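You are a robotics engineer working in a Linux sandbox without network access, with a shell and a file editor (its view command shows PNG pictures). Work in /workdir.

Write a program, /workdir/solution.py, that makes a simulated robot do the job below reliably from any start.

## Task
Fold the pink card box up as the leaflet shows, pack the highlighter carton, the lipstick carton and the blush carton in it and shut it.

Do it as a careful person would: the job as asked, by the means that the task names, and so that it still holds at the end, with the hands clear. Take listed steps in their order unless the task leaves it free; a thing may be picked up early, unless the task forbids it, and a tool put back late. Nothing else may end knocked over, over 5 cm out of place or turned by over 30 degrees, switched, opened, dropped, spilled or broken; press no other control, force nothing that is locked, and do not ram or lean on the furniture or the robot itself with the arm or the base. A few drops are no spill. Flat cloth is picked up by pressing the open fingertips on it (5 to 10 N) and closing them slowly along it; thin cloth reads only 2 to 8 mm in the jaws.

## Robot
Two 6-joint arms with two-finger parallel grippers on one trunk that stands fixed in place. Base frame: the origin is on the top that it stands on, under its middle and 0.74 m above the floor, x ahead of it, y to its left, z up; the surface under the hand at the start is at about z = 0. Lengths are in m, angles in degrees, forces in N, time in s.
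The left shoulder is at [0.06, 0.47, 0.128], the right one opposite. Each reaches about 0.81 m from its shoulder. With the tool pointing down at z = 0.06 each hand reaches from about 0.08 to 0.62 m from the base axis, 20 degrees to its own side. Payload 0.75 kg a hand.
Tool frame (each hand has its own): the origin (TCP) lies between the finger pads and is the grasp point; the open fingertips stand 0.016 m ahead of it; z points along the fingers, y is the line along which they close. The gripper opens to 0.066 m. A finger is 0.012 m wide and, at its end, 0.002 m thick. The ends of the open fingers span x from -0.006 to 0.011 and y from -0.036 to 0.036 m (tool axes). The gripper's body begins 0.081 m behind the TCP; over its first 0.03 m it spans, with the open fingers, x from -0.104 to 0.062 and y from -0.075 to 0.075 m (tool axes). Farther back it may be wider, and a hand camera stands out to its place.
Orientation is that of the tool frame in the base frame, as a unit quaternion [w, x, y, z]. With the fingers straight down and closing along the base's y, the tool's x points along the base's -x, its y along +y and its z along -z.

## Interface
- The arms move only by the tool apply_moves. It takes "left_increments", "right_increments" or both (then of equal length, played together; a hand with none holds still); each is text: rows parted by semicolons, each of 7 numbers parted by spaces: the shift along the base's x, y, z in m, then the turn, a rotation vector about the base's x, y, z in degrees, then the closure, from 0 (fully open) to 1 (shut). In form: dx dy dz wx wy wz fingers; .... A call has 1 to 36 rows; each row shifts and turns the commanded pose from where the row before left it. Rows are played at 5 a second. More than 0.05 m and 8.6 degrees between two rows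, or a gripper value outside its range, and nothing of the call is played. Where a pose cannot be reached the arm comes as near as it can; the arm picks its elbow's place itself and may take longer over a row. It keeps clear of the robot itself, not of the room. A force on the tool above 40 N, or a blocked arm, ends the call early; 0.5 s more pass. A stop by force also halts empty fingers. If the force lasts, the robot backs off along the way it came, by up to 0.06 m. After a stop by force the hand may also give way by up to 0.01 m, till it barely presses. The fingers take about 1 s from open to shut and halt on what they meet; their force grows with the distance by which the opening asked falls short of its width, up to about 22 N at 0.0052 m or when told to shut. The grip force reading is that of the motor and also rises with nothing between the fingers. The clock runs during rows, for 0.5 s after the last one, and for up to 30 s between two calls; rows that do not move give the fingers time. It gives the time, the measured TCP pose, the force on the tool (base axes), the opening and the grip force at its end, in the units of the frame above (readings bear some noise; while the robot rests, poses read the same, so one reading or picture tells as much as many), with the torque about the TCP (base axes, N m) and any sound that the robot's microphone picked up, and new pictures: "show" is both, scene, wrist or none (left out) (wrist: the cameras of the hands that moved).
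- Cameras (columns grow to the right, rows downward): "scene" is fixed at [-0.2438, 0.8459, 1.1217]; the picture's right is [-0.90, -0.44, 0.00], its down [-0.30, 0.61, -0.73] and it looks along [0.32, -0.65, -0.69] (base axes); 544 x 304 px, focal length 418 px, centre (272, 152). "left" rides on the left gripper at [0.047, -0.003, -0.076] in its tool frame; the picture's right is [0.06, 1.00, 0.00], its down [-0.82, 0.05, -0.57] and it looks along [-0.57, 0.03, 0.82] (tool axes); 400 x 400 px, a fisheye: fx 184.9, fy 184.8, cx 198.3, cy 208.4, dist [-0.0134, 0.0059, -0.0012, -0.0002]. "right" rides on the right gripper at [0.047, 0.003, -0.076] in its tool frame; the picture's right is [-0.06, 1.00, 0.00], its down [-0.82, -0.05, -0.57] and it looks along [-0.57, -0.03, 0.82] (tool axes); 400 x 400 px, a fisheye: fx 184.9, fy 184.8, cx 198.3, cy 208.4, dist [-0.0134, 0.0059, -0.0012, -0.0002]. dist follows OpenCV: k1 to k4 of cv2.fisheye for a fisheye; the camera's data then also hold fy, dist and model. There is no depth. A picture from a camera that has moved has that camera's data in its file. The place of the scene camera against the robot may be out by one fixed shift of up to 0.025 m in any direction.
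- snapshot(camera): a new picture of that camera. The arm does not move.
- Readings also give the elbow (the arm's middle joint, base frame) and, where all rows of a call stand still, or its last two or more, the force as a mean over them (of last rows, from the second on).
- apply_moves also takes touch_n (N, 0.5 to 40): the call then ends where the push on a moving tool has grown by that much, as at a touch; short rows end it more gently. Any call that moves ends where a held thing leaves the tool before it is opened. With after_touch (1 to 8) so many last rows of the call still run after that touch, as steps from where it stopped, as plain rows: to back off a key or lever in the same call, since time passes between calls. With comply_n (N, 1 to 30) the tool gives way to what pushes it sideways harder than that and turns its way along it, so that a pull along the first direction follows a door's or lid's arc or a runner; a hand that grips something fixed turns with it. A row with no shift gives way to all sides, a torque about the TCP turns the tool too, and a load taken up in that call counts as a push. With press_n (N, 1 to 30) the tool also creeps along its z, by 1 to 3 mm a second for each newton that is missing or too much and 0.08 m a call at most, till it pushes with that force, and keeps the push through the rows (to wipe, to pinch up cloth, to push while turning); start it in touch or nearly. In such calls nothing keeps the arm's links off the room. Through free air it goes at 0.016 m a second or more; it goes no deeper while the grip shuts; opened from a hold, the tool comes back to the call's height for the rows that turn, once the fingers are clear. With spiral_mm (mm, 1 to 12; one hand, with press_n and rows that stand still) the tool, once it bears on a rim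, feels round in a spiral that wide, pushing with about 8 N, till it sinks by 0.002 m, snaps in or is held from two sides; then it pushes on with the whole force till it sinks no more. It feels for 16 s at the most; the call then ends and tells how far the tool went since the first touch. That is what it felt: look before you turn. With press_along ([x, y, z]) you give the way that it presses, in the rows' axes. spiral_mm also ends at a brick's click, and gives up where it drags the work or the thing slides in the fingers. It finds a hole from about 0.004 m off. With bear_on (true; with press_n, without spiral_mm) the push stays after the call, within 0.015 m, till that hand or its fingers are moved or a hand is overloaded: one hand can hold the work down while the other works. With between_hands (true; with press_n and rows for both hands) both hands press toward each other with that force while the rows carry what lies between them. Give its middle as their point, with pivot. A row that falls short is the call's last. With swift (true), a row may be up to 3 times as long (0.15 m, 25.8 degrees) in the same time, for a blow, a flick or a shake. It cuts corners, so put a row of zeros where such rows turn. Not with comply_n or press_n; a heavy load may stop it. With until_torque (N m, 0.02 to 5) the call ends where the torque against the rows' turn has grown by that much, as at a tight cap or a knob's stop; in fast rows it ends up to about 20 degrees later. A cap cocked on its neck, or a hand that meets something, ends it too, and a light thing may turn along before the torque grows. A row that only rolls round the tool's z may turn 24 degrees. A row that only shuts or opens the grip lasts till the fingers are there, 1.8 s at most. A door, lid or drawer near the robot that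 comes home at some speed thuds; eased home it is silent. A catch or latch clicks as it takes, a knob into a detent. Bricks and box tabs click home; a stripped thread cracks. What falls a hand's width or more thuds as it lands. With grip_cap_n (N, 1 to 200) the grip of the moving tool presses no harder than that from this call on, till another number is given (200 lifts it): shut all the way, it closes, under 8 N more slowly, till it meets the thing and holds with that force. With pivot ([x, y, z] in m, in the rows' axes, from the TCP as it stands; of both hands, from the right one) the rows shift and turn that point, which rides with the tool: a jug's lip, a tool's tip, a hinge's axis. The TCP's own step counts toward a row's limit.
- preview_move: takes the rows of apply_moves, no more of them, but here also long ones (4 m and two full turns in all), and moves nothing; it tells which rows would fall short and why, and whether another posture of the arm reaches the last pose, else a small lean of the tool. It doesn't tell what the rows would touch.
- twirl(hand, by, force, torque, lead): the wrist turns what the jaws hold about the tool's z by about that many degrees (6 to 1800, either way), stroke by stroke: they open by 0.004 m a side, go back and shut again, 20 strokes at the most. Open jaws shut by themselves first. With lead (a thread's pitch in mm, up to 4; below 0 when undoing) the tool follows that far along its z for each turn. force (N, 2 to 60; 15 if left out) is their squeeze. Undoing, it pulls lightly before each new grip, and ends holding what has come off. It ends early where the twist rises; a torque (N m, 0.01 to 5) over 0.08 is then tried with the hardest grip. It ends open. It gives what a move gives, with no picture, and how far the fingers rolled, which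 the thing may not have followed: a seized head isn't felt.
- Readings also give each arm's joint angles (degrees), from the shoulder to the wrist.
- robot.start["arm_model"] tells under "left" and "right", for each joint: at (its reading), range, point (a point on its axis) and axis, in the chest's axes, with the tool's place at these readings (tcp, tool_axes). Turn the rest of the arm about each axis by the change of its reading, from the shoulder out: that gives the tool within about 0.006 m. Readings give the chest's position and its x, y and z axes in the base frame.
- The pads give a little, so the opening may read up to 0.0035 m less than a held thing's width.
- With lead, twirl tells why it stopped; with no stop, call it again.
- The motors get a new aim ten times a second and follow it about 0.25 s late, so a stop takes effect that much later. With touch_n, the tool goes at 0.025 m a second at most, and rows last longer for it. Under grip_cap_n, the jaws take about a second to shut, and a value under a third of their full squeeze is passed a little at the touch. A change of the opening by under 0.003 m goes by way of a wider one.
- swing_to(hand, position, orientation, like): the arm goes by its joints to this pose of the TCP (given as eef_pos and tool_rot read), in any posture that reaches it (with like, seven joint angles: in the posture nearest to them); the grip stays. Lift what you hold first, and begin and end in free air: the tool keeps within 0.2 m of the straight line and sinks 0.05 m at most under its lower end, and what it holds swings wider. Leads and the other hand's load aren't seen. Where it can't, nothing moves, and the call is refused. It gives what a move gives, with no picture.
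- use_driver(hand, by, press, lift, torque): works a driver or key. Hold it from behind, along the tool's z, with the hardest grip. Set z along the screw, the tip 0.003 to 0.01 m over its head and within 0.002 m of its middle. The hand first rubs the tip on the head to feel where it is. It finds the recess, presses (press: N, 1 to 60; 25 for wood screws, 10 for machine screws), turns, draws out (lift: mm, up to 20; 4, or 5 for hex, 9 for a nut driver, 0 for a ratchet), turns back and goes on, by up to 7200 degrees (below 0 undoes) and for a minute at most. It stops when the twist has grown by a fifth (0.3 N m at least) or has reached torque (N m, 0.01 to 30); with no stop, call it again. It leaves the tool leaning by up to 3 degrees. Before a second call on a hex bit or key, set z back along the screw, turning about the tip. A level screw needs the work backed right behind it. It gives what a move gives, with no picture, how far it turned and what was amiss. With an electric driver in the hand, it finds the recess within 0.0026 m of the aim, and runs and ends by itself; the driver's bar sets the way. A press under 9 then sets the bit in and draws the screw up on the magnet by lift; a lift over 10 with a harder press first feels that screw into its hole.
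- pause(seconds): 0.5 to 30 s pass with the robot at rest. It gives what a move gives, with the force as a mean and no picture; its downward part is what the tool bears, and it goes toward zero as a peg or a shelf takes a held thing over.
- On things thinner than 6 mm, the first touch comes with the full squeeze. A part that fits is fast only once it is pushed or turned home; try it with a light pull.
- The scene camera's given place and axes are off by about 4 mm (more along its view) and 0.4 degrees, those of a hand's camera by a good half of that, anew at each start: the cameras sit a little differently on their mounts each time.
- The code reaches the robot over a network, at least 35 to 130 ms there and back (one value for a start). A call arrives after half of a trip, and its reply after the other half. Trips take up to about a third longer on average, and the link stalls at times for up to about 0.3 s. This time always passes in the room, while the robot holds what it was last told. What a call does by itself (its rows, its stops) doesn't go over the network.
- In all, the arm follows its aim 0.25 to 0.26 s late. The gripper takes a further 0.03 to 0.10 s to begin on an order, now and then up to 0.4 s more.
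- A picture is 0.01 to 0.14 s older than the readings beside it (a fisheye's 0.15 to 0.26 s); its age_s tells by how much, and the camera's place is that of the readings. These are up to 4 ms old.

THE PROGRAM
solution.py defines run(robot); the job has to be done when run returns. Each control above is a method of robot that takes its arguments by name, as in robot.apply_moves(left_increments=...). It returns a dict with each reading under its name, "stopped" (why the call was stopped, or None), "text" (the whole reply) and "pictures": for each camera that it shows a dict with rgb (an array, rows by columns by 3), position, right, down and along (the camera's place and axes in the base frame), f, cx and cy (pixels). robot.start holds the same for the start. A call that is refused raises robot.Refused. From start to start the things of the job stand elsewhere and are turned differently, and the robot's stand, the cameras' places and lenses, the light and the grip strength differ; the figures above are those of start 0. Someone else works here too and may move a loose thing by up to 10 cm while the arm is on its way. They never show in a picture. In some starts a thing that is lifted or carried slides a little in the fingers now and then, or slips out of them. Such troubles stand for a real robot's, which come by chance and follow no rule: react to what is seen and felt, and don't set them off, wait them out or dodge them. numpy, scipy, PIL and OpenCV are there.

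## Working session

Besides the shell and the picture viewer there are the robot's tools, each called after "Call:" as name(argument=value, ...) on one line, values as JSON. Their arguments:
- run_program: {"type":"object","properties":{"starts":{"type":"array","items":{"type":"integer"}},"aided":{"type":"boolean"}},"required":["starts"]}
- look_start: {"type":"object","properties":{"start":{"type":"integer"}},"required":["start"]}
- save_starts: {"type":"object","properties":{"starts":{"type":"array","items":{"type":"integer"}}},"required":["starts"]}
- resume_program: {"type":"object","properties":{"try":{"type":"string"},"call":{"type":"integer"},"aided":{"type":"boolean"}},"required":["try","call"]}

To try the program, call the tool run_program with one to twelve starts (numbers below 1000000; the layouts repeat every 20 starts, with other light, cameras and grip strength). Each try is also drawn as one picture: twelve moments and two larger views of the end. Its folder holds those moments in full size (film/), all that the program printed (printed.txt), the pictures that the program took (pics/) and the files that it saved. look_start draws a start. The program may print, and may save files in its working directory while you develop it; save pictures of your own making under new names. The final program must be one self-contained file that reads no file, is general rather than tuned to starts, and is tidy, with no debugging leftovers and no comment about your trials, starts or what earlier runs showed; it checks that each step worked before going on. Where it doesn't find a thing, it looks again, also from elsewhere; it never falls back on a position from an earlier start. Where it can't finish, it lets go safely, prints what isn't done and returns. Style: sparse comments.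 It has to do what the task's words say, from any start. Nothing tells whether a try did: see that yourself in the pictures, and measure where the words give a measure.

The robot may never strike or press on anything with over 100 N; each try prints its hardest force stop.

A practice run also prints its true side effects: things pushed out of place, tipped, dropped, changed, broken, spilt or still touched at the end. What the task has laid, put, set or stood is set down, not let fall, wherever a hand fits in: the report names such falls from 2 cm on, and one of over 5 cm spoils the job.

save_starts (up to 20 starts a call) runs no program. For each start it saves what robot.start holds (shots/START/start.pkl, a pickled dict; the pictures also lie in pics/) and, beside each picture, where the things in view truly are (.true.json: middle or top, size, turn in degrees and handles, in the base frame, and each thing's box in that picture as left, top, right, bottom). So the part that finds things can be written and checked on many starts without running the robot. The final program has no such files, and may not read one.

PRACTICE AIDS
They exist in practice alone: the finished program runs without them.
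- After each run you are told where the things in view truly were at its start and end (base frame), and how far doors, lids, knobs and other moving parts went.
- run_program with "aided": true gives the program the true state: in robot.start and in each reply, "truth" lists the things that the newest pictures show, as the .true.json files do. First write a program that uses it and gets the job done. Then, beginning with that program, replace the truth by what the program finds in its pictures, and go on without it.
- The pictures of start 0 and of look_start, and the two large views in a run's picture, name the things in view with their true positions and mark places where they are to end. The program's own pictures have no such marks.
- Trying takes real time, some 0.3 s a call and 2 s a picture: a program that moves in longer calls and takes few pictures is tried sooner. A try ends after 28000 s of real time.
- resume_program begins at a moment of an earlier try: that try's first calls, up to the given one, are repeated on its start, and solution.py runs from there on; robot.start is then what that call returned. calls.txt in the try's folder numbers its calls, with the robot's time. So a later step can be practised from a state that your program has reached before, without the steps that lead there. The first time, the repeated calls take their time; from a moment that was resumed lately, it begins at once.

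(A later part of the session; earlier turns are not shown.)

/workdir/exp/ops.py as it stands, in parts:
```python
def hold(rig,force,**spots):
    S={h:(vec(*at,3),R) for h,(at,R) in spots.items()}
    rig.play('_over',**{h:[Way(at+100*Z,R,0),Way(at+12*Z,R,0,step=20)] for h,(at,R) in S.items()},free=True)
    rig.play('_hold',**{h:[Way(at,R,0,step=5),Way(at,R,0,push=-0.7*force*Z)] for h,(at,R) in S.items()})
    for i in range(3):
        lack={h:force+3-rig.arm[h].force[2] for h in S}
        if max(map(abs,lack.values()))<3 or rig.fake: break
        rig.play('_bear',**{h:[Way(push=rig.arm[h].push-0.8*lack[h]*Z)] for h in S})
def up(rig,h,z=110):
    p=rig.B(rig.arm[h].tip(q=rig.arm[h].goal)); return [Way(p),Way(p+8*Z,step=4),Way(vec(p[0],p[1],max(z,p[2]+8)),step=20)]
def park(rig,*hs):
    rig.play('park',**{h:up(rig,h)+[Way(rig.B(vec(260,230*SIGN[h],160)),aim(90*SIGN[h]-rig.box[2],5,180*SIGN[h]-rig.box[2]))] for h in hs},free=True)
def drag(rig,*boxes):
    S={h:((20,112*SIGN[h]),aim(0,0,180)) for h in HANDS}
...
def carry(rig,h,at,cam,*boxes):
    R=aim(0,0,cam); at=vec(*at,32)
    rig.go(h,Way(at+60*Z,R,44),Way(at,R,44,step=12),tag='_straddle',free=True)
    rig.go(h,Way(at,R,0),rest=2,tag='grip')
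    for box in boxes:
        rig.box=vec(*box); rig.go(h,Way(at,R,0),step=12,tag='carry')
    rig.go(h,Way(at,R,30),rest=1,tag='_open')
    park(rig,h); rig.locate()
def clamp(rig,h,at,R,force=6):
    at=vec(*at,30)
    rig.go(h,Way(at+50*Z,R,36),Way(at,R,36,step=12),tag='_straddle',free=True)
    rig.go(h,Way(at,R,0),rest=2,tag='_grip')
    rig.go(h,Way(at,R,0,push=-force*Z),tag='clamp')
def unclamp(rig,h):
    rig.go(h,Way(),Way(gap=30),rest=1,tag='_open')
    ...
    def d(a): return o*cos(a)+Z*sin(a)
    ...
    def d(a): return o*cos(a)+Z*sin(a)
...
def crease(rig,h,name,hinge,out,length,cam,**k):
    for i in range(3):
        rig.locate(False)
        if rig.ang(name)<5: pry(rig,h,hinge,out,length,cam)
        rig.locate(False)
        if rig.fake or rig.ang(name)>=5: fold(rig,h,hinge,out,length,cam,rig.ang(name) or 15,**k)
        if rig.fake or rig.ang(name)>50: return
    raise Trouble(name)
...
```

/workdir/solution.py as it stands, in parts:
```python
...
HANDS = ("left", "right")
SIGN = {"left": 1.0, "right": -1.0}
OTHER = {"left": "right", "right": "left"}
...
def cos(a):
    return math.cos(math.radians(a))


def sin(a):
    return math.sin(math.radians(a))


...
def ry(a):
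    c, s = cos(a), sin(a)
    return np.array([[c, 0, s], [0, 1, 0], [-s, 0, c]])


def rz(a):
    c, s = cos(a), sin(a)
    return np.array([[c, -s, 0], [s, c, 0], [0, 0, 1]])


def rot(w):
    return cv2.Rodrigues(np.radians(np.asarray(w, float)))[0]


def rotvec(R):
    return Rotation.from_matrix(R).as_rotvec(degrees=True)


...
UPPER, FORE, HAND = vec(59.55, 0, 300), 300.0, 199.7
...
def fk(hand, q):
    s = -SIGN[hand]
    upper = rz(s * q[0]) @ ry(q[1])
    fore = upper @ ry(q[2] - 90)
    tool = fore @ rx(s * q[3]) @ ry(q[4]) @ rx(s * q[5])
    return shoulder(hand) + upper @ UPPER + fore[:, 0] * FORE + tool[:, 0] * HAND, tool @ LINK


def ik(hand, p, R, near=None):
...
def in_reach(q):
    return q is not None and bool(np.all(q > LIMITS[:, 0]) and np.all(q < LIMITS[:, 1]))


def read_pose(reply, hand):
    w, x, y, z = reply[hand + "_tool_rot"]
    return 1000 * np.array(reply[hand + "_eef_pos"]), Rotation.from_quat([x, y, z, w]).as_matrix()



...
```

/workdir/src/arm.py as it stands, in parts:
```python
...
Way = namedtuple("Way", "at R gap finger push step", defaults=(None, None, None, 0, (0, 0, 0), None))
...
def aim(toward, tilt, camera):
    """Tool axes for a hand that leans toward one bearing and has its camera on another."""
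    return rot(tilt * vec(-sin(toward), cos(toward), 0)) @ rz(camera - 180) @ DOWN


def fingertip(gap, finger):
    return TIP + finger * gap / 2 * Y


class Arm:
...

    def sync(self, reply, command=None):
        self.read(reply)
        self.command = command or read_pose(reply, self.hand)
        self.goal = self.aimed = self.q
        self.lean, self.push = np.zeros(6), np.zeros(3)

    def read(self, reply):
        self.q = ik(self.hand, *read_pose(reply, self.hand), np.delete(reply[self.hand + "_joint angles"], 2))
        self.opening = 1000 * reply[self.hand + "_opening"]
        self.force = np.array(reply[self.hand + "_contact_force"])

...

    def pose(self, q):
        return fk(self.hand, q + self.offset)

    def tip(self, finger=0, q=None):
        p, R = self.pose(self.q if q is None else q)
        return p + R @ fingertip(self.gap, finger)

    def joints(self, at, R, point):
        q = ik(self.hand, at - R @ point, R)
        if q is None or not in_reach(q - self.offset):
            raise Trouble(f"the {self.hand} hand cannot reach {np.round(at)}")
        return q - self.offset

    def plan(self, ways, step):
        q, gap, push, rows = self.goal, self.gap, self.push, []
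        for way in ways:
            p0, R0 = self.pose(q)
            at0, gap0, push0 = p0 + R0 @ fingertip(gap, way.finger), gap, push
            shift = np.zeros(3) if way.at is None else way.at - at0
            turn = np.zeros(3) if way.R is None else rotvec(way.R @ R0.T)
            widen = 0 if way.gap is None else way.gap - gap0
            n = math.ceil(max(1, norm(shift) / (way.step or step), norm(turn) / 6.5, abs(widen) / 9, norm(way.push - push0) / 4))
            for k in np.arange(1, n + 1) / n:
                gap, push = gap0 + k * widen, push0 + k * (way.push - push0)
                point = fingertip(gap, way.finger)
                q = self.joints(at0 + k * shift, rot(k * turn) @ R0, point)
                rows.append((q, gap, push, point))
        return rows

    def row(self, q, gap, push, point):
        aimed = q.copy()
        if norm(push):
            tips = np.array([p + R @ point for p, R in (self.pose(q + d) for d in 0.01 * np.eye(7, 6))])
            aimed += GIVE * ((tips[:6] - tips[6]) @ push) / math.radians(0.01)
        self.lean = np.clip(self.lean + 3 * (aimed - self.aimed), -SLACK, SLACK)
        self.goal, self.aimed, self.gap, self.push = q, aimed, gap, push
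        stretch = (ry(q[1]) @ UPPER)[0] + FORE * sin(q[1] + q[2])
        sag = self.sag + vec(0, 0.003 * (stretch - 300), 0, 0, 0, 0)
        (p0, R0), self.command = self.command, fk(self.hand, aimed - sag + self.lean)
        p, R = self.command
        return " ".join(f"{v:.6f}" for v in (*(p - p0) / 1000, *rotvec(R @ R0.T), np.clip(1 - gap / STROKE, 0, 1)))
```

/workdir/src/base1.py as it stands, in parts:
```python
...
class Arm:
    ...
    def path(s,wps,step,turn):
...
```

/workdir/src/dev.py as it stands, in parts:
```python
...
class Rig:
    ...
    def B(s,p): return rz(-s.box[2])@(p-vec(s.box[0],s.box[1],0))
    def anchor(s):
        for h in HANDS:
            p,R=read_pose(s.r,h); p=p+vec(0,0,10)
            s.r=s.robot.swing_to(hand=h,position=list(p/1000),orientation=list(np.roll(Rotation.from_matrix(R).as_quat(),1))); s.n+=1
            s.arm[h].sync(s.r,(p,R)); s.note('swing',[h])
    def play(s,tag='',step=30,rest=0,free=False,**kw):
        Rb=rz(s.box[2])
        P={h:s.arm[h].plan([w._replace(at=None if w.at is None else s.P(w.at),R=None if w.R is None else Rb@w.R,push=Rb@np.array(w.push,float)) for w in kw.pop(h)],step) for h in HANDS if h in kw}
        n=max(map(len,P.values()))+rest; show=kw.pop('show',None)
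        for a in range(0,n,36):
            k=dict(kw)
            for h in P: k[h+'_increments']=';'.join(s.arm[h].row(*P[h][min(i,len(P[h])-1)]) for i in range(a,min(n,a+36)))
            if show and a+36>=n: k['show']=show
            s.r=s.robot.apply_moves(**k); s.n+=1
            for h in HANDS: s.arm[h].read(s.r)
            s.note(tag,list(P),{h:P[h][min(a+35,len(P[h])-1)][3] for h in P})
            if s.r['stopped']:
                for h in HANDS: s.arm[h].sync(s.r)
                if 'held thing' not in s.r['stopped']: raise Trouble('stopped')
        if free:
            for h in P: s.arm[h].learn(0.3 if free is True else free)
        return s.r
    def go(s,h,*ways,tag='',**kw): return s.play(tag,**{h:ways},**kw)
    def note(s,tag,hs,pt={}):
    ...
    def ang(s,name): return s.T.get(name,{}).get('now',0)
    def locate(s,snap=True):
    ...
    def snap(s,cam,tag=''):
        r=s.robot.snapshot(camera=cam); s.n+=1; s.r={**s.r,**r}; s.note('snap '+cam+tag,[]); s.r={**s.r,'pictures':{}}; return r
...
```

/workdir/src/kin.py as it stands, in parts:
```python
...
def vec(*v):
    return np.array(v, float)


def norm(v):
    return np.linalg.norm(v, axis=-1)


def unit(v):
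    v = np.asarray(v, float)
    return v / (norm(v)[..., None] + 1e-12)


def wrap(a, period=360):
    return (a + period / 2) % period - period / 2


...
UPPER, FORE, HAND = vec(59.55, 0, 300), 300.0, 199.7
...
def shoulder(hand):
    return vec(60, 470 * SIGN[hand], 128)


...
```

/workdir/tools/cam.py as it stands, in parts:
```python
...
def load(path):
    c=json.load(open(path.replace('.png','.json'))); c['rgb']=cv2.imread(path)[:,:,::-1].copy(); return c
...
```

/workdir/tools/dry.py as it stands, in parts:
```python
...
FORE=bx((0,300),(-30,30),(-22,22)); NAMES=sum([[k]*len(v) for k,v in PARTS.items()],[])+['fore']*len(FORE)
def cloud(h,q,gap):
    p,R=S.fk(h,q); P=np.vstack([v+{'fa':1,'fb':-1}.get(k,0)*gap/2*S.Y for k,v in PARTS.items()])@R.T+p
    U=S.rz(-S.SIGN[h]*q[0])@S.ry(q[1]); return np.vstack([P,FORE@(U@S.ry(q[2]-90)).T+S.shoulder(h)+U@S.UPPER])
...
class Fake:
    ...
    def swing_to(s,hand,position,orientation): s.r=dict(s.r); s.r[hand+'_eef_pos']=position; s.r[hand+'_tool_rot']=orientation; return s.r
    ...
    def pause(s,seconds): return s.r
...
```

Call:
resume_program(try="022_start2", call=132, aided=true)

```text
start 2: the program ran to its end; ended at 329 s after 11 calls; force stops 0; side effects: order box left side is still touched; picture: runs/025_start2/film.png
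truly, at the start (base frame, m): pink card box middle [0.192, -0.033, 0.001], turned -98.0 degrees; highlighter carton middle [0.066, -0.263, 0.017], turned -83.0 degrees; pink card box inside top [0.194, -0.034, 0.003], turned -98.0 degrees; lipstick carton middle [0.154, -0.261, 0.019], turned -94.0 degrees; blush carton middle [0.242, -0.259, 0.017], turned -97.0 degrees; white wash cloth middle [0.305, -0.442, 0.019], its own corners [[0.378, -0.394, 0.003], [0.371, -0.505, 0.003], [0.236, -0.401, 0.003], [0.378, -0.367, 0.013]], 36% lying open; lilac tray middle [0.44, -0.705, 0.018], turned -90.0 degrees; pink card box right lid wing middle [0.358, -0.165, 0.001], turned to 0.0 degrees (shut 90.0, open 0.0); narrow work board middle [0.154, -0.261, 0.004], turned -89.0 degrees; pink card box right back ear middle [0.266, -0.162, 0.001], turned to 0.0 degrees (shut 90.0, open 0.0); white tray middle [0.125, -0.662, 0.018], turned -90.0 degrees
truly, at the end (base frame, m): pink card box middle [0.265, 0.048, 0.001], turned -19.0 degrees; highlighter carton middle [0.066, -0.263, 0.017], turned -83.0 degrees; pink card box inside top [0.265, 0.05, 0.003], turned -19.0 degrees; lipstick carton middle [0.154, -0.261, 0.019], turned -94.0 degrees; blush carton middle [0.242, -0.259, 0.017], turned -97.0 degrees; pink card box left side middle [0.178, 0.078, 0.028], turned to 89.9 degrees (shut 90.0, open 0.0); pink card box left back ear middle [0.226, 0.13, 0.027], turned to 86.1 degrees (shut 90.0, open 0.0); pink card box inner wall middle [0.242, -0.021, 0.056], turned to 53.7 degrees (shut 90.0, open 0.0); pink card box wall top middle [0.234, -0.045, 0.045], turned to 56.2 degrees (shut 90.0, open 0.0); pink card box left front ear middle [0.186, 0.008, 0.027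], turned to 87.5 degrees (shut 90.0, open 0.0); pink card box front wall middle [0.239, -0.03, 0.022], turned to 50.5 degrees (shut 90.0, open 0.0); pink card box back wall middle [0.294, 0.136, 0.001], turned to 0.1 degrees (shut 90.0, open 0.0); pink card box right side middle [0.352, 0.019, 0.028], turned to 89.2 degrees (shut 90.0, open 0.0); pink card box left lid wing middle [0.222, 0.256, 0.001], turned to 0.5 degrees (shut 90.0, open 0.0); pink card box lid middle [0.322, 0.218, 0.001], turned to -0.1 degrees (shut 90.0, open 0.0); pink card box right back ear middle [0.396, 0.093, 0.027], turned to -40.6 degrees (shut 90.0, open 0.0)
truly, parts that move: pink card box right lid wing turns from 90 (shut) to 0 (open) degrees: 0 at the start, 0 to 0 on the way, 0 at the end; pink card box right back ear turns from 90 (shut) to 0 (open) degrees: 0 at the start, -40.6 to 0 on the way, -40.6 at the end; pink card box inner wall turns from 90 (shut) to 0 (open) degrees: 45.9 at the start, 45.9 to 93 on the way, 53.7 at the end; pink card box front wall turns from 90 (shut) to 0 (open) degrees: 88.7 at the start, 50.5 to 89.1 on the way, 50.5 at the end; pink card box wall top turns from 90 (shut) to 0 (open) degrees: 98.1 at the start, 56.2 to 98.1 on the way, 56.2 at the end; pink card box left side turns from 90 (shut) to 0 (open) degrees: 90.4 at the start, 89.9 to 90.4 on the way, 89.9 at the end; pink card box left back ear turns from 90 (shut) to 0 (open) degrees: 86.1 at the start, 86.1 to 86.1 on the way, 86.1 at the end; pink card box right side turns from 90 (shut) to 0 (open) degrees: 90.3 at the start, 89.2 to 90.3 on the way, 89.2 at the end
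```

```bash
cd /workdir; ./pr 0 300
```

```text
runs/025_start2
#132 start |l[25 90 28] e[0.6 0.6 -1.8] F[0 0 8] o1.4 |r[-52 -22 23] e[0.2 0.2 0.1] F[5 -1 2]  rbe=-41
#133 pinch |r[-56 -23 21] e[-0. -1. -1.3] F[11 -2 1]  pink(266 51 1 73/0) iw=63
#134 pinch |r[-59 -22 21] e[2.5 -0.2 -0.9] F[11 -1 0] o14.0  pink(266 50 1 72/0) iw=87 wt=82
#135 down |r[-60 -22 21] e[1.6 -0.1 0.8] F[-4 1 9] o12.9  iw=92 wt=79
#136 down |r[-60 -22 21] e[1.6 -0.1 0.8] F[-1 1 13] o12.9  
#137 down |r[-60 -22 21] e[1.5 -0.1 0.8] F[-2 1 16] o12.6  iw=93
#138 down |r[-60 -22 21] e[1.5 -0.1 0.7] F[3 1 24] o12.6  
#139 down |r[-60 -22 21] e[1.5 -0. 0.7] F[5 0 26] o12.6  
#140 down |r[-60 -22 20] e[1.5 0.2 0.4] F[4 0 28] o12.6  
#141 open |r[-59 -22 19] e[2.5 -0.4 -1.4] F[8 0 -2]  iw=78
#142 up |r[-61 -22 106] e[0. -0.1 -4.3] F[1 -1 -3]  pink(265 48 1 71/0) iw=54 wt=56 lfe=88 fw=50
#143 snap right  
t=329
```

```bash
cd /workdir && cat > exp/e15.py <<'E'
def main(rig):
    h='right'; y=-22; R=aim(0,4,90); f=np.sign(R[0,1])
    rig.go(h,Way(vec(-38,y,10),R,32,f,step=5),tag='low')
    for g in (24,18,12,0):
        rig.go(h,Way(vec(-62.5+max(0,g-8)/2,y,10),R,g),rest=1,tag='pinch')
    R=aim(0,0,90)
    rig.go(h,Way(vec(-62.5,y,10),R,0),rest=2,tag='soft',grip_cap_n=6)
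    for F in (5,10,15):
        rig.go(h,Way(vec(-62.5,y,8),R,0,push=-F*Z),tag='down')
    rig.go(h,Way(gap=30),rest=1,tag='open',grip_cap_n=200)
    rig.go(h,*up(rig,h),tag='up')
    rig.snap(h)
E
./mk 022:132 ops e15; python3 tools/dry.py 022:132
```

```text
#133 low |r[-38 -22 10] ['66 39 68 -1 74 81; NEAR 20 l_rail r_rail '] 
#134 pinch |r[-55 -22 10] ['66 39 69 -1 74 81; NEAR 20 l_rail r_rail '] 
#135 pinch |r[-57 -22 10] ['65 38 70 -1 74 81; NEAR 21 l_rail r_rail '] 
#136 pinch |r[-61 -22 10] ['65 38 71 -1 73 81; NEAR 21 l_rail r_rail '] 
#137 pinch |r[-62 -22 10] ['65 37 72 -2 73 80; NEAR 21 l_rail r_rail '] 
t=329
```

Call:
resume_program(try="022_start2", call=132, aided=true)

```text
start 2: the program ran to its end; ended at 330 s after 12 calls; force stops 0; side effects: order box left side is still touched; picture: runs/026_start2/film.png
truly, at the start (base frame, m): pink card box middle [0.192, -0.033, 0.001], turned -98.0 degrees; highlighter carton middle [0.066, -0.263, 0.017], turned -83.0 degrees; pink card box inside top [0.194, -0.034, 0.003], turned -98.0 degrees; lipstick carton middle [0.154, -0.261, 0.019], turned -94.0 degrees; blush carton middle [0.242, -0.259, 0.017], turned -97.0 degrees; white wash cloth middle [0.305, -0.442, 0.019], its own corners [[0.378, -0.394, 0.003], [0.371, -0.505, 0.003], [0.236, -0.401, 0.003], [0.378, -0.367, 0.013]], 36% lying open; lilac tray middle [0.44, -0.705, 0.018], turned -90.0 degrees; pink card box right lid wing middle [0.358, -0.165, 0.001], turned to 0.0 degrees (shut 90.0, open 0.0); narrow work board middle [0.154, -0.261, 0.004], turned -89.0 degrees; pink card box right back ear middle [0.266, -0.162, 0.001], turned to 0.0 degrees (shut 90.0, open 0.0); white tray middle [0.125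, -0.662, 0.018], turned -90.0 degrees
truly, at the end (base frame, m): pink card box middle [0.267, 0.051, 0.001], turned -17.0 degrees; highlighter carton middle [0.066, -0.263, 0.017], turned -83.0 degrees; pink card box inside top [0.268, 0.053, 0.003], turned -17.0 degrees; lipstick carton middle [0.154, -0.261, 0.019], turned -94.0 degrees; blush carton middle [0.242, -0.259, 0.017], turned -97.0 degrees; pink card box left side middle [0.18, 0.078, 0.028], turned to 90.5 degrees (shut 90.0, open 0.0); pink card box left back ear middle [0.226, 0.131, 0.027], turned to 86.1 degrees (shut 90.0, open 0.0); pink card box wall top middle [0.249, -0.009, 0.054], turned to 83.5 degrees (shut 90.0, open 0.0); pink card box left front ear middle [0.19, 0.009, 0.027], turned to 89.6 degrees (shut 90.0, open 0.0); pink card box inner wall middle [0.25, -0.006, 0.029], turned to 95.7 degrees (shut 90.0, open 0.0); pink card box front wall middle [0.248, -0.012, 0.028], turned to 89.5 degrees (shut 90.0, open 0.0); pink card box back wall middle [0.294, 0.139, 0.001], turned to -0.0 degrees (shut 90.0, open 0.0); pink card box right side middle [0.354, 0.025, 0.028], turned to 89.9 degrees (shut 90.0, open 0.0); pink card box left lid wing middle [0.219, 0.257, 0.001], turned to 0.3 degrees (shut 90.0, open 0.0); pink card box lid middle [0.32, 0.223, 0.001], turned to 0.0 degrees (shut 90.0, open 0.0); pink card box right back ear middle [0.397, 0.1, 0.027], turned to -40.5 degrees (shut 90.0, open 0.0)
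truly, parts that move: pink card box right lid wing turns from 90 (shut) to 0 (open) degrees: 0 at the start, 0 to 0 on the way, 0 at the end; pink card box right back ear turns from 90 (shut) to 0 (open) degrees: 0 at the start, -40.6 to 0 on the way, -40.5 at the end; pink card box inner wall turns from 90 (shut) to 0 (open) degrees: 45.9 at the start, 45.9 to 98.5 on the way, 95.7 at the end; pink card box front wall turns from 90 (shut) to 0 (open) degrees: 88.7 at the start, 88.7 to 90.4 on the way, 89.5 at the end; pink card box wall top turns from 90 (shut) to 0 (open) degrees: 98.1 at the start, 80.7 to 98.3 on the way, 83.5 at the end; pink card box left side turns from 90 (shut) to 0 (open) degrees: 90.4 at the start, 90.4 to 90.7 on the way, 90.5 at the end; pink card box left back ear turns from 90 (shut) to 0 (open) degrees: 86.1 at the start, 86.1 to 86.1 on the way, 86.1 at the end; pink card box right side turns from 90 (shut) to 0 (open) degrees: 90.3 at the start, 89.9 to 90.3 on the way, 89.9 at the end
```

```bash
cd /workdir; ./pr 0 300
```

```text
runs/026_start2
#132 start |l[25 90 28] e[0.6 0.6 -1.8] F[0 0 8] o1.4 |r[-52 -22 23] e[0.2 0.2 0.1] F[5 -1 2]  rbe=-41
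#133 low |r[-35 -22 14] e[2.6 -0.2 4.5] F[-10 1 3]  iw=51
#134 pinch |r[-53 -24 13] e[1.7 -2.2 2.5] F[3 -1 4]  pink(267 51 1 73/0) iw=62
#135 pinch |r[-55 -24 12] e[2.2 -1.9 2.2] F[11 -1 1] o19.3  iw=78 wt=88
#136 pinch |r[-60 -24 11] e[0.3 -2.1 1.4] F[-1 1 -1] ['stopped in row 2 (right hand): the held thing left the tool; the commanded pose is now the measured one'] fw=90 iw=98 wt=81
#137 pinch |r[-60 -24 12] e[2.7 -2.1 2.2] F[-5 0 0] o7.0  wt=82
#138 soft |r[-59 -24 12] e[3.2 -2.3 2.3] F[9 -2 -1] o7.6  
#139 down |r[-59 -24 11] e[3.4 -2.2 2.8] F[0 -1 5] o7.6 ['heard: click, click'] iw=97 wt=84
#140 down |r[-59 -24 10] e[3.2 -2.4 2.3] F[1 0 7] o7.6  
#141 down |r[-59 -24 10] e[3.2 -2.4 2. ] F[-1 -1 8] o7.6  
#142 open |r[-55 -25 14] e[7.1 -2.6 6.1] F[5 -1 -2]  iw=96
#143 up |r[-55 -25 114] e[7.2 -2.8 3.5] F[1 0 -3]  
#144 snap right  
t=330
```

```bash
cd /workdir
grep -l stopped runs/*/printed.txt; python3 - <<'E'
import pickle,numpy as np,glob,sys
sys.path.insert(0,'.')
import solution as S
np.set_printoptions(precision=2,suppress=True,linewidth=200)
for run in ('026','022'):
    L=pickle.load(open(glob.glob(f'runs/{run}*')[0]+'/log.pkl','rb'))
    i=[k for k,e in enumerate(L) if e['stopped']][0]
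    print(run,L[i]['text'][:200]); 
    for h in S.HANDS:
        e=L[i]; m=S.read_pose(e,h); print(h,'cmd-meas at stop',e['cmd'][h][0]-m[0],S.rotvec(e['cmd'][h][1]@m[1].T),'joint',S.ik(h,*e['cmd'][h])-e['q'][h],'sag',e['state'][h]['sag'],'lean',e['lean'][h],'moved',e['q'][h]-L[i-1]['q'][h])
        e=L[-1]; print('   later err',S.fk(h,e['q'][h])[0]-S.fk(h,e['qgoal'][h])[0],S.rotvec(S.fk(h,e['q'][h])[1]@S.fk(h,e['qgoal'][h])[1].T),e['q'][h]-e['qgoal'][h])
print(L[i].keys())
L=pickle.load(open('runs/026_start2/log.pkl','rb'));print([ (k,v) for e in L if 'heard' in e['text'] for k,v in e.items() if 'hear' in k])
E
```

```text
runs/002_start0/printed.txt
runs/003_start0/printed.txt
runs/010_start2/printed.txt
runs/011_start2/printed.txt
runs/014_start2/printed.txt
runs/016_start2/printed.txt
runs/017_start2/printed.txt
runs/021_start2/printed.txt
runs/022_start2/printed.txt
runs/024_start2/printed.txt
runs/026_start2/printed.txt
026 time: 321.1
left_eef_pos: [0.1896, 0.1085, 0.0422]
left_tool_rot: [-0.087, -0.619, 0.779, -0.053]
left_contact_force: [-1.1, 2.0, 1.9]
left_torque: [-0.05, -0.03, 0.07]
left_opening: 0.0014
left_gripp
left cmd-meas at stop [ 0.75  2.08 -1.65] [ 0.28 -0.44 -0.99] joint [-0.04  0.02  0.29 -0.48 -0.13 -0.79] sag [0.37 0.55 0.46 0.03 0.04 0.1 ] lean [ 0.18  0.58  0.48 -0.18  0.02 -0.2 ] moved [ 0.04  0.02 -0.06 -0.19  0.13  0.59]
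   later err [ 0.1 -0.1  0.2] [ 0. -0. -0.] [-0.01 -0.   -0.04 -0.01  0.05  0.  ]
right cmd-meas at stop [ 1.69  3.66 11.48] [ 1.21 -0.52  0.09] joint [-0.01 -0.93 -0.66  0.03  0.28 -0.12] sag [ 0.23  0.25  0.46 -0.37  0.4   0.5 ] lean [-0.08 -0.58  0.48 -0.18 -0.18 -0.02] moved [-0.04 -0.67  1.39 -0.11 -0.39 -0.1 ]
   later err [4.7  5.66 3.58] [ 1.36 -0.39  0.16] [-0.31  0.42 -1.36  0.22 -0.47 -0.47]
022 time: 316.7
left_eef_pos: [0.1892, 0.1082, 0.0423]
left_tool_rot: [-0.087, -0.614, 0.782, -0.054]
left_contact_force: [0.6, -1.5, 0.2]
left_torque: [0.1, 0.05, 0.01]
left_opening: 0.0014
left_gripper_
left cmd-meas at stop [ 1.15  2.38 -1.75] [ 0.4  -0.31 -0.34] joint [-0.11  0.05  0.27 -0.51 -0.06 -0.16] sag [0.37 0.55 0.46 0.03 0.04 0.1 ] lean [ 0.18  0.58  0.48 -0.18  0.02 -0.2 ] moved [-0.   -0.02  0.   -0.03 -0.01  0.34]
   later err [ 2.5  -1.43  5.03] [-0.61  0.92  0.28] [-0.86  0.45 -1.4   1.14  1.19 -0.72]
right cmd-meas at stop [ 3.77  3.08 14.63] [ 1.56 -0.63 -0.06] joint [-0.27 -1.29 -0.65  0.09  0.24 -0.24] sag [ 0.23  0.25  0.46 -0.37  0.4   0.5 ] lean [-0.18 -0.58  0.48 -0.12 -0.18 -0.18] moved [-0.09 -0.67  1.66 -0.12 -1.03 -0.14]
   later err [2.41 5.02 8.67] [ 1.5   0.13 -0.05] [-0.42  0.05 -1.64  1.17  0.6  -0.57]
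dict_keys(['stopped', 'text', 'time', 'left_eef_pos', 'left_tool_rot', 'left_contact_force', 'left_torque', 'left_opening', 'left_gripper_force', 'left_joint angles', 'left_elbow', 'right_eef_pos', 'right_tool_rot', 'right_contact_force', 'right_torque', 'right_opening', 'right_gripper_force', 'right_joint angles', 'right_elbow', "right joints allow a turn about the tool's z of", 'chest position', 'chest axes', 'stopped in row 3 (right hand)', 'truth', 'pictures', 'tag', 'n', 'q', 'qgoal', 'lean', 'cmd', 'box', 'moved', 'state'])
[('heard', 'click, click')]
```

```bash
cd /workdir && cat > src/box.py <<'E'

# ---------------------------------------------------------------- the box
# Box frame: x runs from the middle of the base toward the lid, y to the left.

CARD = 2.5
Panel = namedtuple("Panel", "parent hinge out outline")


def mirrored(*half):
    return [*half, *((x, -y) for x, y in reversed(half))]


def blank():
    panels = {
        "base": Panel(None, (0, 0), 0, mirrored((-65.5, 91), (65.5, 91))),
        "front wall": Panel("base", (-65.5, 0), 180, mirrored((-117.8, 91), (-65.5, 91))),
        "wall top": Panel("front wall", (-117.8, 0), 180, mirrored((-124.1, 88.5), (-117.8, 91))),
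        "inner wall": Panel("wall top", (-124.1, 0), 180, mirrored((-174.8, 86), (-124.1, 88.5))),
        "back wall": Panel("base", (65.5, 0), 0, mirrored((65.5, 91), (118.3, 91))),
        "lid": Panel("back wall", (118.3, 0), 0, mirrored((118.3, 87.2), (240.7, 87.2))),
        "flap": Panel("lid", (240.7, 0), 0, mirrored((240.7, 83), (285.8, 71))),
    }
    wing = ((123.7, 87.2), (127.2, 97.9), (134.6, 108.2), (150, 120), (173.4, 132.4), (218.4, 132.4), (235.7, 87.2))
    ear = ((62.8, 93.6), (62.8, 142.2), (102.2, 142.2), (122.3, 132.1), (122.3, 93.6))
    for hand, s in SIGN.items():
        side = [(-62.8, 91 * s), (-62.8, 144 * s), (62.8, 144 * s), (62.8, 91 * s)]
        panels[hand + " side"] = Panel("base", (0, 91 * s), 90 * s, side)
        panels[hand + " wing"] = Panel("lid", (0, 87.2 * s), 90 * s, [(x, y * s) for x, y in wing])
        for end, e in (("back", 1), ("front", -1)):
            panels[f"{hand} {end} ear"] = Panel(hand + " side", (62.8 * e, 0), 90 - 90 * e, [(x * e, y * s) for x, y in ear])
    return panels


PANELS = blank()


def heading(a):
    return vec(cos(a), sin(a), 0)


def frames(angles):
    """Turn and shift that carry each panel from the flat blank to its folded place."""
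    placed = {None: (np.eye(3), np.zeros(3))}
    for name, panel in PANELS.items():
        R0, p0 = placed[panel.parent]
        R, hinge = R0 @ rot(angles.get(name, 0) * heading(panel.out - 90)), vec(*panel.hinge, CARD / 2)
        placed[name] = R, p0 + (R0 - R) @ hinge
    return placed

E
cat > tools/shutgeo.py <<'E'
import sys; sys.path.insert(0,'tools')
from dry import *
from solution import *
def pcl(A,names,box):
    F=frames(A); o=[]
    for n in names:
        O=np.array(PANELS[n].outline); c=O.mean(0); E=np.vstack([np.linspace(a,b,12) for a,b in zip(O,np.roll(O,-1,0))]); P=np.vstack([c+(E-c)*k for k in(1,.8,.6,.3)])
        o.append(np.c_[P,np.full(len(P),1.25)]@F[n][0].T+F[n][1])
    return np.vstack(o)@rz(box[2]).T+vec(box[0],box[1],0)
def hand(h,box,at,R,gap,f=0):
    R=rz(box[2])@R; q=ik(h,rz(box[2])@at+vec(box[0],box[1],0)-R@fingertip(gap,f),R)
    if not in_reach(q) or q[4]<20 or abs(q[5])>165: return None
    return cloud(h,q,gap)
for box in ((175,8,0),(180,8,15),(200,10,40),(240,20,88)):
    A={'flap':94,'left wing':92,'right wing':92,'back wall':90}
    res=[]
    for wy,wc in ((-45,90),(-45,270),(45,90),(45,270)):
      for wh in HANDS:
        W=[];L=[]
        for al in (90,75,60,45,35):
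            R=aim(180,5,wc); w=hand(wh,box,vec(65.5-82*cos(al),wy,54+82*sin(al)),R,66,np.sign(R[0,1])); W.append(w); L.append(pcl(dict(A,lid=90-al),('lid','flap','left wing','right wing'),box))
        if any(w is None for w in W): continue
        TW=cKDTree(np.vstack(W)); TL=cKDTree(np.vstack(L))
        for hy in (-np.sign(wy)*50,-np.sign(wy)*70):
            for to in range(90,271,30):
                for lean in (20,30):
                    for cam in range(0,360,45):
                        H=hand(OTHER[wh],box,vec(-62.5,hy,56),aim(to,lean,cam),0)
                        if H is None: continue
                        H=H[::3]; d=(TW.query(H)[0].min(),TL.query(H)[0].min(),np.hypot(H[:,0],H[:,1]).min()-22); res.append((min(d[0],d[1]*2,d[2]),np.round(d).tolist(),wh,wy,wc,int(hy),to,lean,cam))
    print(box)
    for r in sorted(res,reverse=True)[:4]+[r for r in sorted(res,reverse=True) if r[-2]==20][:3]: print('  ',r[1:])
E
python3 - <<'E'
import re
s=open('src/arm.py').read()
s=s.replace('''    def sync(self, reply, command=None):
        self.read(reply)
        self.command = command or read_pose(reply, self.hand)
''','''    def sync(self, reply):
        self.read(reply)
        self.command, self.adrift = fk(self.hand, self.q - self.droop(self.q)), True
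''')
s=s.replace('''    def pose(self, q):''','''    def droop(self, q):
        stretch = (ry(q[1]) @ UPPER)[0] + FORE * sin(q[1] + q[2])
        return self.sag + vec(0, 0.003 * (stretch - 300), 0, 0, 0, 0)

    def pose(self, q):''')
s=s.replace('''        stretch = (ry(q[1]) @ UPPER)[0] + FORE * sin(q[1] + q[2])
        sag = self.sag + vec(0, 0.003 * (stretch - 300), 0, 0, 0, 0)
''','').replace('aimed - sag + self.lean','aimed - self.droop(q) + self.lean')
open('src/arm.py','w').write(s)
s=open('src/dev.py').read()
a=s.index('    def anchor'); b=s.index('    def play')
s=s[:a]+'''    def anchor(s,*hs):
        for h in hs:
            a=s.arm[h]; p,R=a.command
            if not a.adrift: continue
            s.r=s.robot.swing_to(hand=h,position=list(p/1000),orientation=list(np.roll(Rotation.from_matrix(R).as_quat(),1))); s.n+=1
            a.adrift=False; a.read(s.r); s.note('swing',[h])
'''+s[b:]
open('src/dev.py','w').write(s)
s=open('exp/ops.py').read()
s=s.replace("for h in hs},free=True)\ndef drag","for h in hs},free=not any(rig.arm[h].adrift for h in hs)); rig.anchor(*hs)\ndef drag")
open('exp/ops.py','w').write(s)
s=open('mk').read().replace("'src/arm.py',","'src/arm.py','src/box.py',"); open('mk','w').write(s)
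E
./mk ops e15; time python3 tools/shutgeo.py
```

```text
(175, 8, 0)
   ([14.0, 7.0, 13.0], 'right', -45, 270, 70, 180, 30, 0)
   ([13.0, 8.0, 16.0], 'left', 45, 90, -70, 180, 30, 90)
   ([19.0, 6.0, 42.0], 'left', 45, 90, -70, 210, 30, 90)
   ([13.0, 8.0, 32.0], 'right', -45, 270, 70, 180, 30, 270)
   ([12.0, 4.0, 21.0], 'right', -45, 270, 70, 180, 20, 0)
   ([8.0, 3.0, 55.0], 'right', -45, 270, 70, 150, 20, 270)
   ([17.0, 3.0, 47.0], 'right', -45, 270, 70, 120, 20, 315)
(180, 8, 15)
   ([14.0, 7.0, 26.0], 'left', 45, 90, -70, 180, 30, 0)
   ([58.0, 6.0, 13.0], 'right', -45, 90, 70, 150, 30, 270)
   ([17.0, 6.0, 13.0], 'right', -45, 270, 70, 150, 30, 270)
   ([31.0, 6.0, 26.0], 'left', 45, 90, -70, 180, 30, 45)
   ([42.0, 3.0, 10.0], 'right', -45, 90, 70, 150, 20, 270)
   ([8.0, 3.0, 10.0], 'right', -45, 270, 70, 150, 20, 270)
   ([45.0, 3.0, 14.0], 'right', -45, 90, 70, 120, 20, 315)
(200, 10, 40)
   ([35.0, 8.0, 116.0], 'left', 45, 270, -70, 180, 30, 90)
   ([17.0, 8.0, 97.0], 'left', 45, 270, -50, 180, 30, 90)
   ([18.0, 7.0, 95.0], 'left', 45, 270, -70, 180, 30, 0)
   ([14.0, 7.0, 95.0], 'left', 45, 90, -70, 180, 30, 0)
   ([33.0, 4.0, 121.0], 'left', 45, 270, -70, 180, 20, 90)
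   ([13.0, 4.0, 121.0], 'left', 45, 90, -70, 180, 20, 90)
   ([13.0, 4.0, 103.0], 'left', 45, 270, -50, 180, 20, 90)
(240, 20, 88)
   ([35.0, 8.0, 241.0], 'left', 45, 270, -70, 180, 30, 90)
   ([17.0, 8.0, 221.0], 'left', 45, 270, -50, 180, 30, 90)
   ([35.0, 8.0, 61.0], 'left', -45, 90, 70, 180, 30, 270)
   ([17.0, 8.0, 73.0], 'left', -45, 90, 50, 180, 30, 270)
   ([33.0, 4.0, 236.0], 'left', 45, 270, -70, 180, 20, 90)
   ([13.0, 4.0, 236.0], 'left', 45, 90, -70, 180, 20, 90)
   ([13.0, 4.0, 217.0], 'left', 45, 270, -50, 180, 20, 90)
real	0m45.044s
user	0m44.922s
sys	0m0.103s
```

```bash
cd /workdir && cat >> exp/ops.py <<'E'
def lift_lid(rig,h,top=55):
    def W(b,gap=0,back=0,**k):
        R,p=frames({'back wall':b})['lid']; T=aim(0,15-b,0); return Way(R@vec(203,86.3*SIGN[h],24)+p-back*T[:,2],T,gap,**k)
    rig.go(h,W(0,30,70),W(0,30,step=15),tag='_wing',free=True)
    rig.go(h,W(0),rest=1,tag='_grip')
    rig.go(h,*[W(b) for b in np.linspace(0,top,15)[1:]],tag='lift')
    rig.go(h,*[W(b) for b in np.linspace(top,20,8)[1:]],W(20,24),W(20,24),W(20,24,70,step=15),tag='down')
def raise_lid(rig,h,y=45,cam=90):
    R=aim(0,0,cam); f=np.sign(R[0,1]); rig.locate(False)
    T,p=frames({n:rig.ang(n) for n in('back wall','lid')})['lid']; e=T@vec(240.7,0,1.2)+p; b0=math.degrees(math.atan2(e[2],e[0]-65.5)) if not rig.fake else 20
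    def W(b,far=0,**k): return Way(vec(65.5+175*cos(b)+2+far,y,175*sin(b)-np.interp(b,(50,85),(14,42))),R,66,f,**k)
    rig.go(h,W(b0,12)._replace(at=W(b0,12).at+75*Z),W(b0,12,step=15),tag='behind',free=True)
    for A in (np.linspace(b0,60,10),range(65,91,5)): rig.go(h,*[W(b,push=-0.7*X) for b in A],tag='raise')
    return W,b0
def shut(rig,h,y=45,cam=90,phi=112):
    raise_lid(rig,h,y,cam); f=np.sign(aim(0,0,cam)[0,1])
    def spots(a):
        F=frames({'back wall':90,'lid':a,'flap':phi}); return [F[n][0]@vec(x,y,0)+F[n][1] for n,x in(('lid',198),('flap',265))]
    for A in ((5,10,15,20,25),(32,39,46)):
        rig.go(h,*[Way(spots(a)[0],aim(180,a/6,cam),66,f,push=-1.5*vec(cos(a),0,sin(a))) for a in A],tag='lid')
    g=OTHER[h]; p=rig.B(rig.arm[g].tip(q=rig.arm[g].goal)); rig.go(g,Way(p),Way(p+vec(-3,0,6),step=3),Way(p+vec(-20,-60,30)),tag='away'); park(rig,g)
    rig.go(h,*[Way(spots(a)[0],aim(180,a/6,cam),66,f,push=-1.5*vec(cos(a),0,sin(a))) for a in (51,56,61)],tag='lid')
    def V(a):
        A,B=spots(a); d=A-B; return Way(A,aim(180,math.degrees(math.atan2(d[2],d[0])),cam),norm(d),f,push=-1.5*vec(cos(a),0,sin(a)))
    rig.go(h,V(61),rest=2,tag='flap'); rig.snap(g)
    for A in ((64,67,70),(72,74,76)): rig.go(h,*[V(a) for a in A],tag='tuck')
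    rig.go(h,Way(spots(76)[0],aim(0,0,cam),50,f,push=-1.5*Z),tag='level')
    for a in (80,84,88,91): rig.go(h,Way(spots(a)[0],aim(0,4,cam),66,f,push=-3*Z,step=3),tag='press')
    park(rig,h); rig.locate(); rig.snap(g)
def pack(rig,h,name,y,turn):
    rig.snap(h); t=rig.T[name+' carton']; c=rig.B(1000*np.array(t['centre'])); c[2]=12
    cam=270+wrap(t['yaw']-270,90)-rig.box[2]; R=aim(0,0,cam); w=1000*t['size'][1]
    rig.go(h,Way(c+100*Z,R,66),Way(c+30*Z,R,66,step=20),tag='_over',free=True)
    rig.go(h,Way(c,R,66,step=10),tag='down'); rig.go(h,Way(gap=0),tag='grip')
    p=vec(1.6,y,6.5); R2=aim(0,0,270+turn)
    rig.go(h,Way(c+20*Z,R,step=10),Way(c+75*Z,R),Way(p+80*Z,R2),Way(p+10*Z,step=15),tag='carry')
    rig.go(h,Way(p,step=4),tag='set'); rig.go(h,Way(gap=min(66,w+12)),rest=1,tag='open')
    park(rig,h)
E
cat > exp/e16.py <<'E'
def main(rig):
    for h in HANDS: rig.arm[h].adrift=True
    unclamp(rig,'left'); park(rig,*HANDS); rig.locate()
    clamp(rig,'right',(-62.5,45),aim(90,10,270))
    rig.locate(False); ear(rig,'left',-1,1); unclamp(rig,'right')
    park(rig,*HANDS); rig.locate()
    carry(rig,'left',(0,91),0,(270,-62,84))
    hold(rig,25,right=((140,0),aim(180,22,14)))
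    crease(rig,'left','lid flap',(240.7,-20),0,45,90)
    park(rig,*HANDS); rig.locate()
    carry(rig,'left',(0,91),180,(210,-20,55),(180,0,25),(172,8,0))
    for h in HANDS:
        s=SIGN[h]
        hold(rig,22,**{OTHER[h]:((185,-38*s),aim(-90*s,18,115*s))})
        crease(rig,h,h+' lid wing',(200,87.2*s),90*s,45.2,180,top=171)
        park(rig,*HANDS); rig.locate()
    steady(rig)
    lift_lid(rig,'left')
    W,b0=raise_lid(rig,'left')
    rig.go('left',*[W(b) for b in range(82,29,-8)],W(34,15),W(34,15)._replace(at=W(34,15).at+80*Z),tag='back')
    park(rig,*HANDS); rig.locate()
    pack(rig,'right','lipstick',-3,90)
    pack(rig,'right','highlighter',46,0)
    pack(rig,'right','blush',-49,0)
    rig.locate(); steady(rig)
    shut(rig,'left')
    rig.r=rig.robot.pause(seconds=20); rig.n+=1; rig.locate()
def steady(rig):
    h='right'; at=vec(-62.5,-68,55); R=aim(195,30,90)
    rig.go(h,Way(at+60*Z,R,0),Way(at+10*Z,R,0,step=15),tag='_over',free=True)
    rig.go(h,Way(at,step=4),Way(at,push=-12*Z),tag='steady')
E
./mk 026:144 ops e16; python3 tools/dry.py 026:144
```

```text
#172 push |l[282.7 -20. 1. ] ['45 15 112 5 49 40; NEAR 23 l_rail r_fish '] 
#173 lift |l[281 -20 13] ['45 14 111 4 51 40; NEAR 22 l_rail r_fish '] 
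#174 lift |l[268 -20 33] ['47 13 107 4 55 42; NEAR 18 l_rail r_fish '] 
#175 off |l[292 -20 15] ['44 12 112 5 51 39; NEAR 19 l_rail r_fish '] 
#178 fold |l[269 -20 25] ['45 12 110 7 52 39; NEAR 22 l_rail r_fish '] 
#180 over |l[212 -20 19] ['45 14 111 21 43 29; NEAR 13 l_rail r_fish '] 
#181 over |l[208 -20 9] ['46 15 111 21 42 29; NEAR 8 l_rail r_fish '] 
#182 press |l[207.2 -20. 5.3] ['46 16 111 22 41 28; NEAR 8 l_rail r_fish '] 
#183 back |l[253 -20 71] ['43 6 109 14 55 33; NEAR 8 l_rail r_fish '] 
#209 over |l[200 54 9] ['47 31 86 16 49 42; NEAR 22 l_rail r_fish '] 
#210 press |l[200. 53.9 7.7] ['47 31 86 16 49 42; NEAR 21 l_rail r_fish '] 
#211 back |l[200 99 71] ['46 22 85 12 60 45; NEAR 23 l_rail r_fish '] 
#228 over |r[200 -54 9] ['50 33 82 14 50 38; NEAR 22 l_fish r_rail '] 
#229 press |r[200. -53.9 7.7] ['50 33 82 14 50 38; NEAR 21 l_fish r_rail '] 
#230 back |r[200 -99 71] ['48 25 82 10 61 40; NEAR 23 l_fish r_rail '] 
TROUBLE the right hand cannot reach [130. -83. 121.]
t=526
```

```bash
cd /workdir && sed -i 's/aim(195,30,90)/aim(190,30,50)/' exp/e16.py; ./mk 026:144 ops e16; python3 tools/dry.py 026:144 | tail -n +16
```

```text
TROUBLE the right hand cannot reach [ 160. -117.  130.]
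t=526
```

```bash
cd /workdir && python3 - <<'E'
s=open('src/arm.py').read()
s=s.replace('''            turn = np.zeros(3) if way.R is None else rotvec(way.R @ R0.T)
''','''            stance = self.stance(at0, R0)
            turn = np.zeros(3) if way.R is None else self.stance(at0 + shift, way.R) - stance
''').replace('''                q = self.joints(at0 + k * shift, rot(k * turn) @ R0, point)
''','''                *tilt, camera = stance + k * turn
                q = self.joints(at0 + k * shift, rot((*tilt, 0)) @ aim(0, 0, camera), point)
''').replace('''    def plan(self''','''    def stance(self, at, R):
        """Tilt vector and camera bearing, the latter unwound so that the wrist never passes its stop."""
        axis = np.cross(-Z, R[:, 2])
        tilt = unit(axis) * math.degrees(math.atan2(norm(axis), -R[2, 2]))
        home = bearing(shoulder(self.hand) - at + HAND * R[:, 2])
        return vec(*tilt[:2], home + wrap(bearing(rot(-tilt) @ R[:, 0]) - home))

    def plan(self''')
open('src/arm.py','w').write(s)
s=open('src/kin.py').read()
s=s.replace('''def wrap(''','''def bearing(v):
    return math.degrees(math.atan2(v[1], v[0]))


def wrap(''')
open('src/kin.py','w').write(s)
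E
./mk 026:144 ops e16; python3 tools/dry.py 026:144 | tail -n +16
```

```text
#232 _over |r[-62 -68 115] ['99 10 101 -33 69 -122; NEAR -8 r_rail pole '] 
#233 _over |r[-62 -68 65] ['99 14 105 -35 62 -116; NEAR -8 r_rail pole '] 
#234 steady |r[-62 -68 55] ['99 15 106 -36 61 -115; NEAR -8 r_rail pole '] 
#235 _wing |l[203 86 24] ['45 39 67 10 83 -132; NEAR -8 r_rail pole '] 
#236 _grip |l[203 86 24] ['45 39 67 10 83 -132; NEAR -8 r_rail pole '] 
#237 lift |l[126 86 127] ['75 10 103 -44 62 -80; NEAR -8 r_rail pole '] 
#238 down |l[181 86 139] ['54 21 74 -4 80 -121; NEAR -8 r_rail pole '] 
#239 behind |l[244 45 46] ['52 39 62 0 78 -33; NEAR -8 r_rail pole '] 
#240 raise |l[155 45 130] ['60 25 69 0 84 -25; NEAR -8 r_rail pole '] 
#241 raise |l[68 45 133] ['70 17 81 0 81 -15; NEAR -8 r_rail pole '] 
#242 back |l[228 45 164] ['53 35 46 0 98 -32; NEAR -8 r_rail pole '] 
#243 park |l[88 222 160] |r[55 -200 149] ['47 -9 111 3 75 50; 61 -9 113 -5 68 8; NEAR -8 r_rail pole '] 
#250 carry |r[2 -3 17] ['77 32 80 -1 66 -105; NEAR 24 r_d405 pole '] 
#271 _over |r[-62 -68 115] ['99 10 101 -33 69 -122; NEAR -8 r_rail pole '] 
#272 _over |r[-62 -68 65] ['99 14 105 -35 62 -116; NEAR -8 r_rail pole '] 
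#273 steady |r[-62 -68 55] ['99 15 106 -36 61 -115; NEAR -8 r_rail pole '] 
#274 behind |l[244 45 46] ['52 39 62 0 78 -33; NEAR -8 r_rail pole '] 
#275 raise |l[155 45 130] ['60 25 69 0 84 -25; NEAR -8 r_rail pole '] 
#276 raise |l[68 45 133] ['70 17 81 0 81 -15; NEAR -8 r_rail pole '] 
#277 lid |l[33 45 127] ['76 15 86 -4 77 -8; NEAR -8 r_rail pole '] 
#278 lid |l[9 45 110] ['81 15 90 -7 73 -1; NEAR -8 r_rail pole '] 
#279 away |r[-83 -128 85] ['104 3 116 -34 64 -112; NEAR -10 r_rail pole '] 
#280 park |r[69 -226 154] ['54 -11 114 -1 70 25; NEAR 0 l_d405 r_d405 '] 
#286 tuck |l[-12 45 75] ['89 17 97 -22 66 12; NEAR 8 l_wrist pole '] 
#287 level |l[-12 45 75] ['79 17 93 0 69 -6; NEAR 23 l_wrist pole '] 
t=688
```

```bash
cd /workdir && python3 - <<'E'
s=open('exp/e16.py').read()
s=s.replace("    steady(rig)\n    lift_lid","    carry(rig,'left',(0,91),180,(185,15,25),(215,20,55),(240,20,80))\n    steady(rig)\n    lift_lid").replace('aim(190,30,50)','aim(180,30,90)').replace("-3,90)","-3,180)").replace("46,0)","46,270)").replace("-49,0)","-49,270)")
open('exp/e16.py','w').write(s)
s=open('exp/ops.py').read()
s=s.replace("y=45,cam=90","y=45,cam=270").replace("cam=270+wrap(t['yaw']-270,90)-rig.box[2]","cam=turn+90+wrap(t['yaw']-270,90)-rig.box[2]").replace("aim(0,0,270+turn)","aim(0,0,turn)")
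s=s.replace("Way(p+vec(-20,-60,30))","Way(p+vec(-60,0,30))")
open('exp/ops.py','w').write(s)
E
./mk 026:144 ops e16; python3 tools/dry.py 026:144 | tail -n +16
```

```text
#256 carry |r[2 -3 17] ['70 40 65 -1 72 -12; NEAR 20 l_rail r_d405 '] 
#259 park |r[-243 -63 160] ['48 -10 111 2 74 44; NEAR 14 l_rail r_d405 '] 
#264 carry |r[2 46 16] ['76 38 70 -1 70 -96; NEAR 17 r_d405 pole '] 
t=692
```

```bash
cd /workdir && sed -i 's/46,270)/46,90)/; s/-49,270)/-49,90)/' exp/e16.py && sed -i 's/230\*SIGN/250*SIGN/' exp/ops.py && ./mk 026:144 ops e16; python3 tools/dry.py 026:144 | tail -n +16
```

```text
t=676
```

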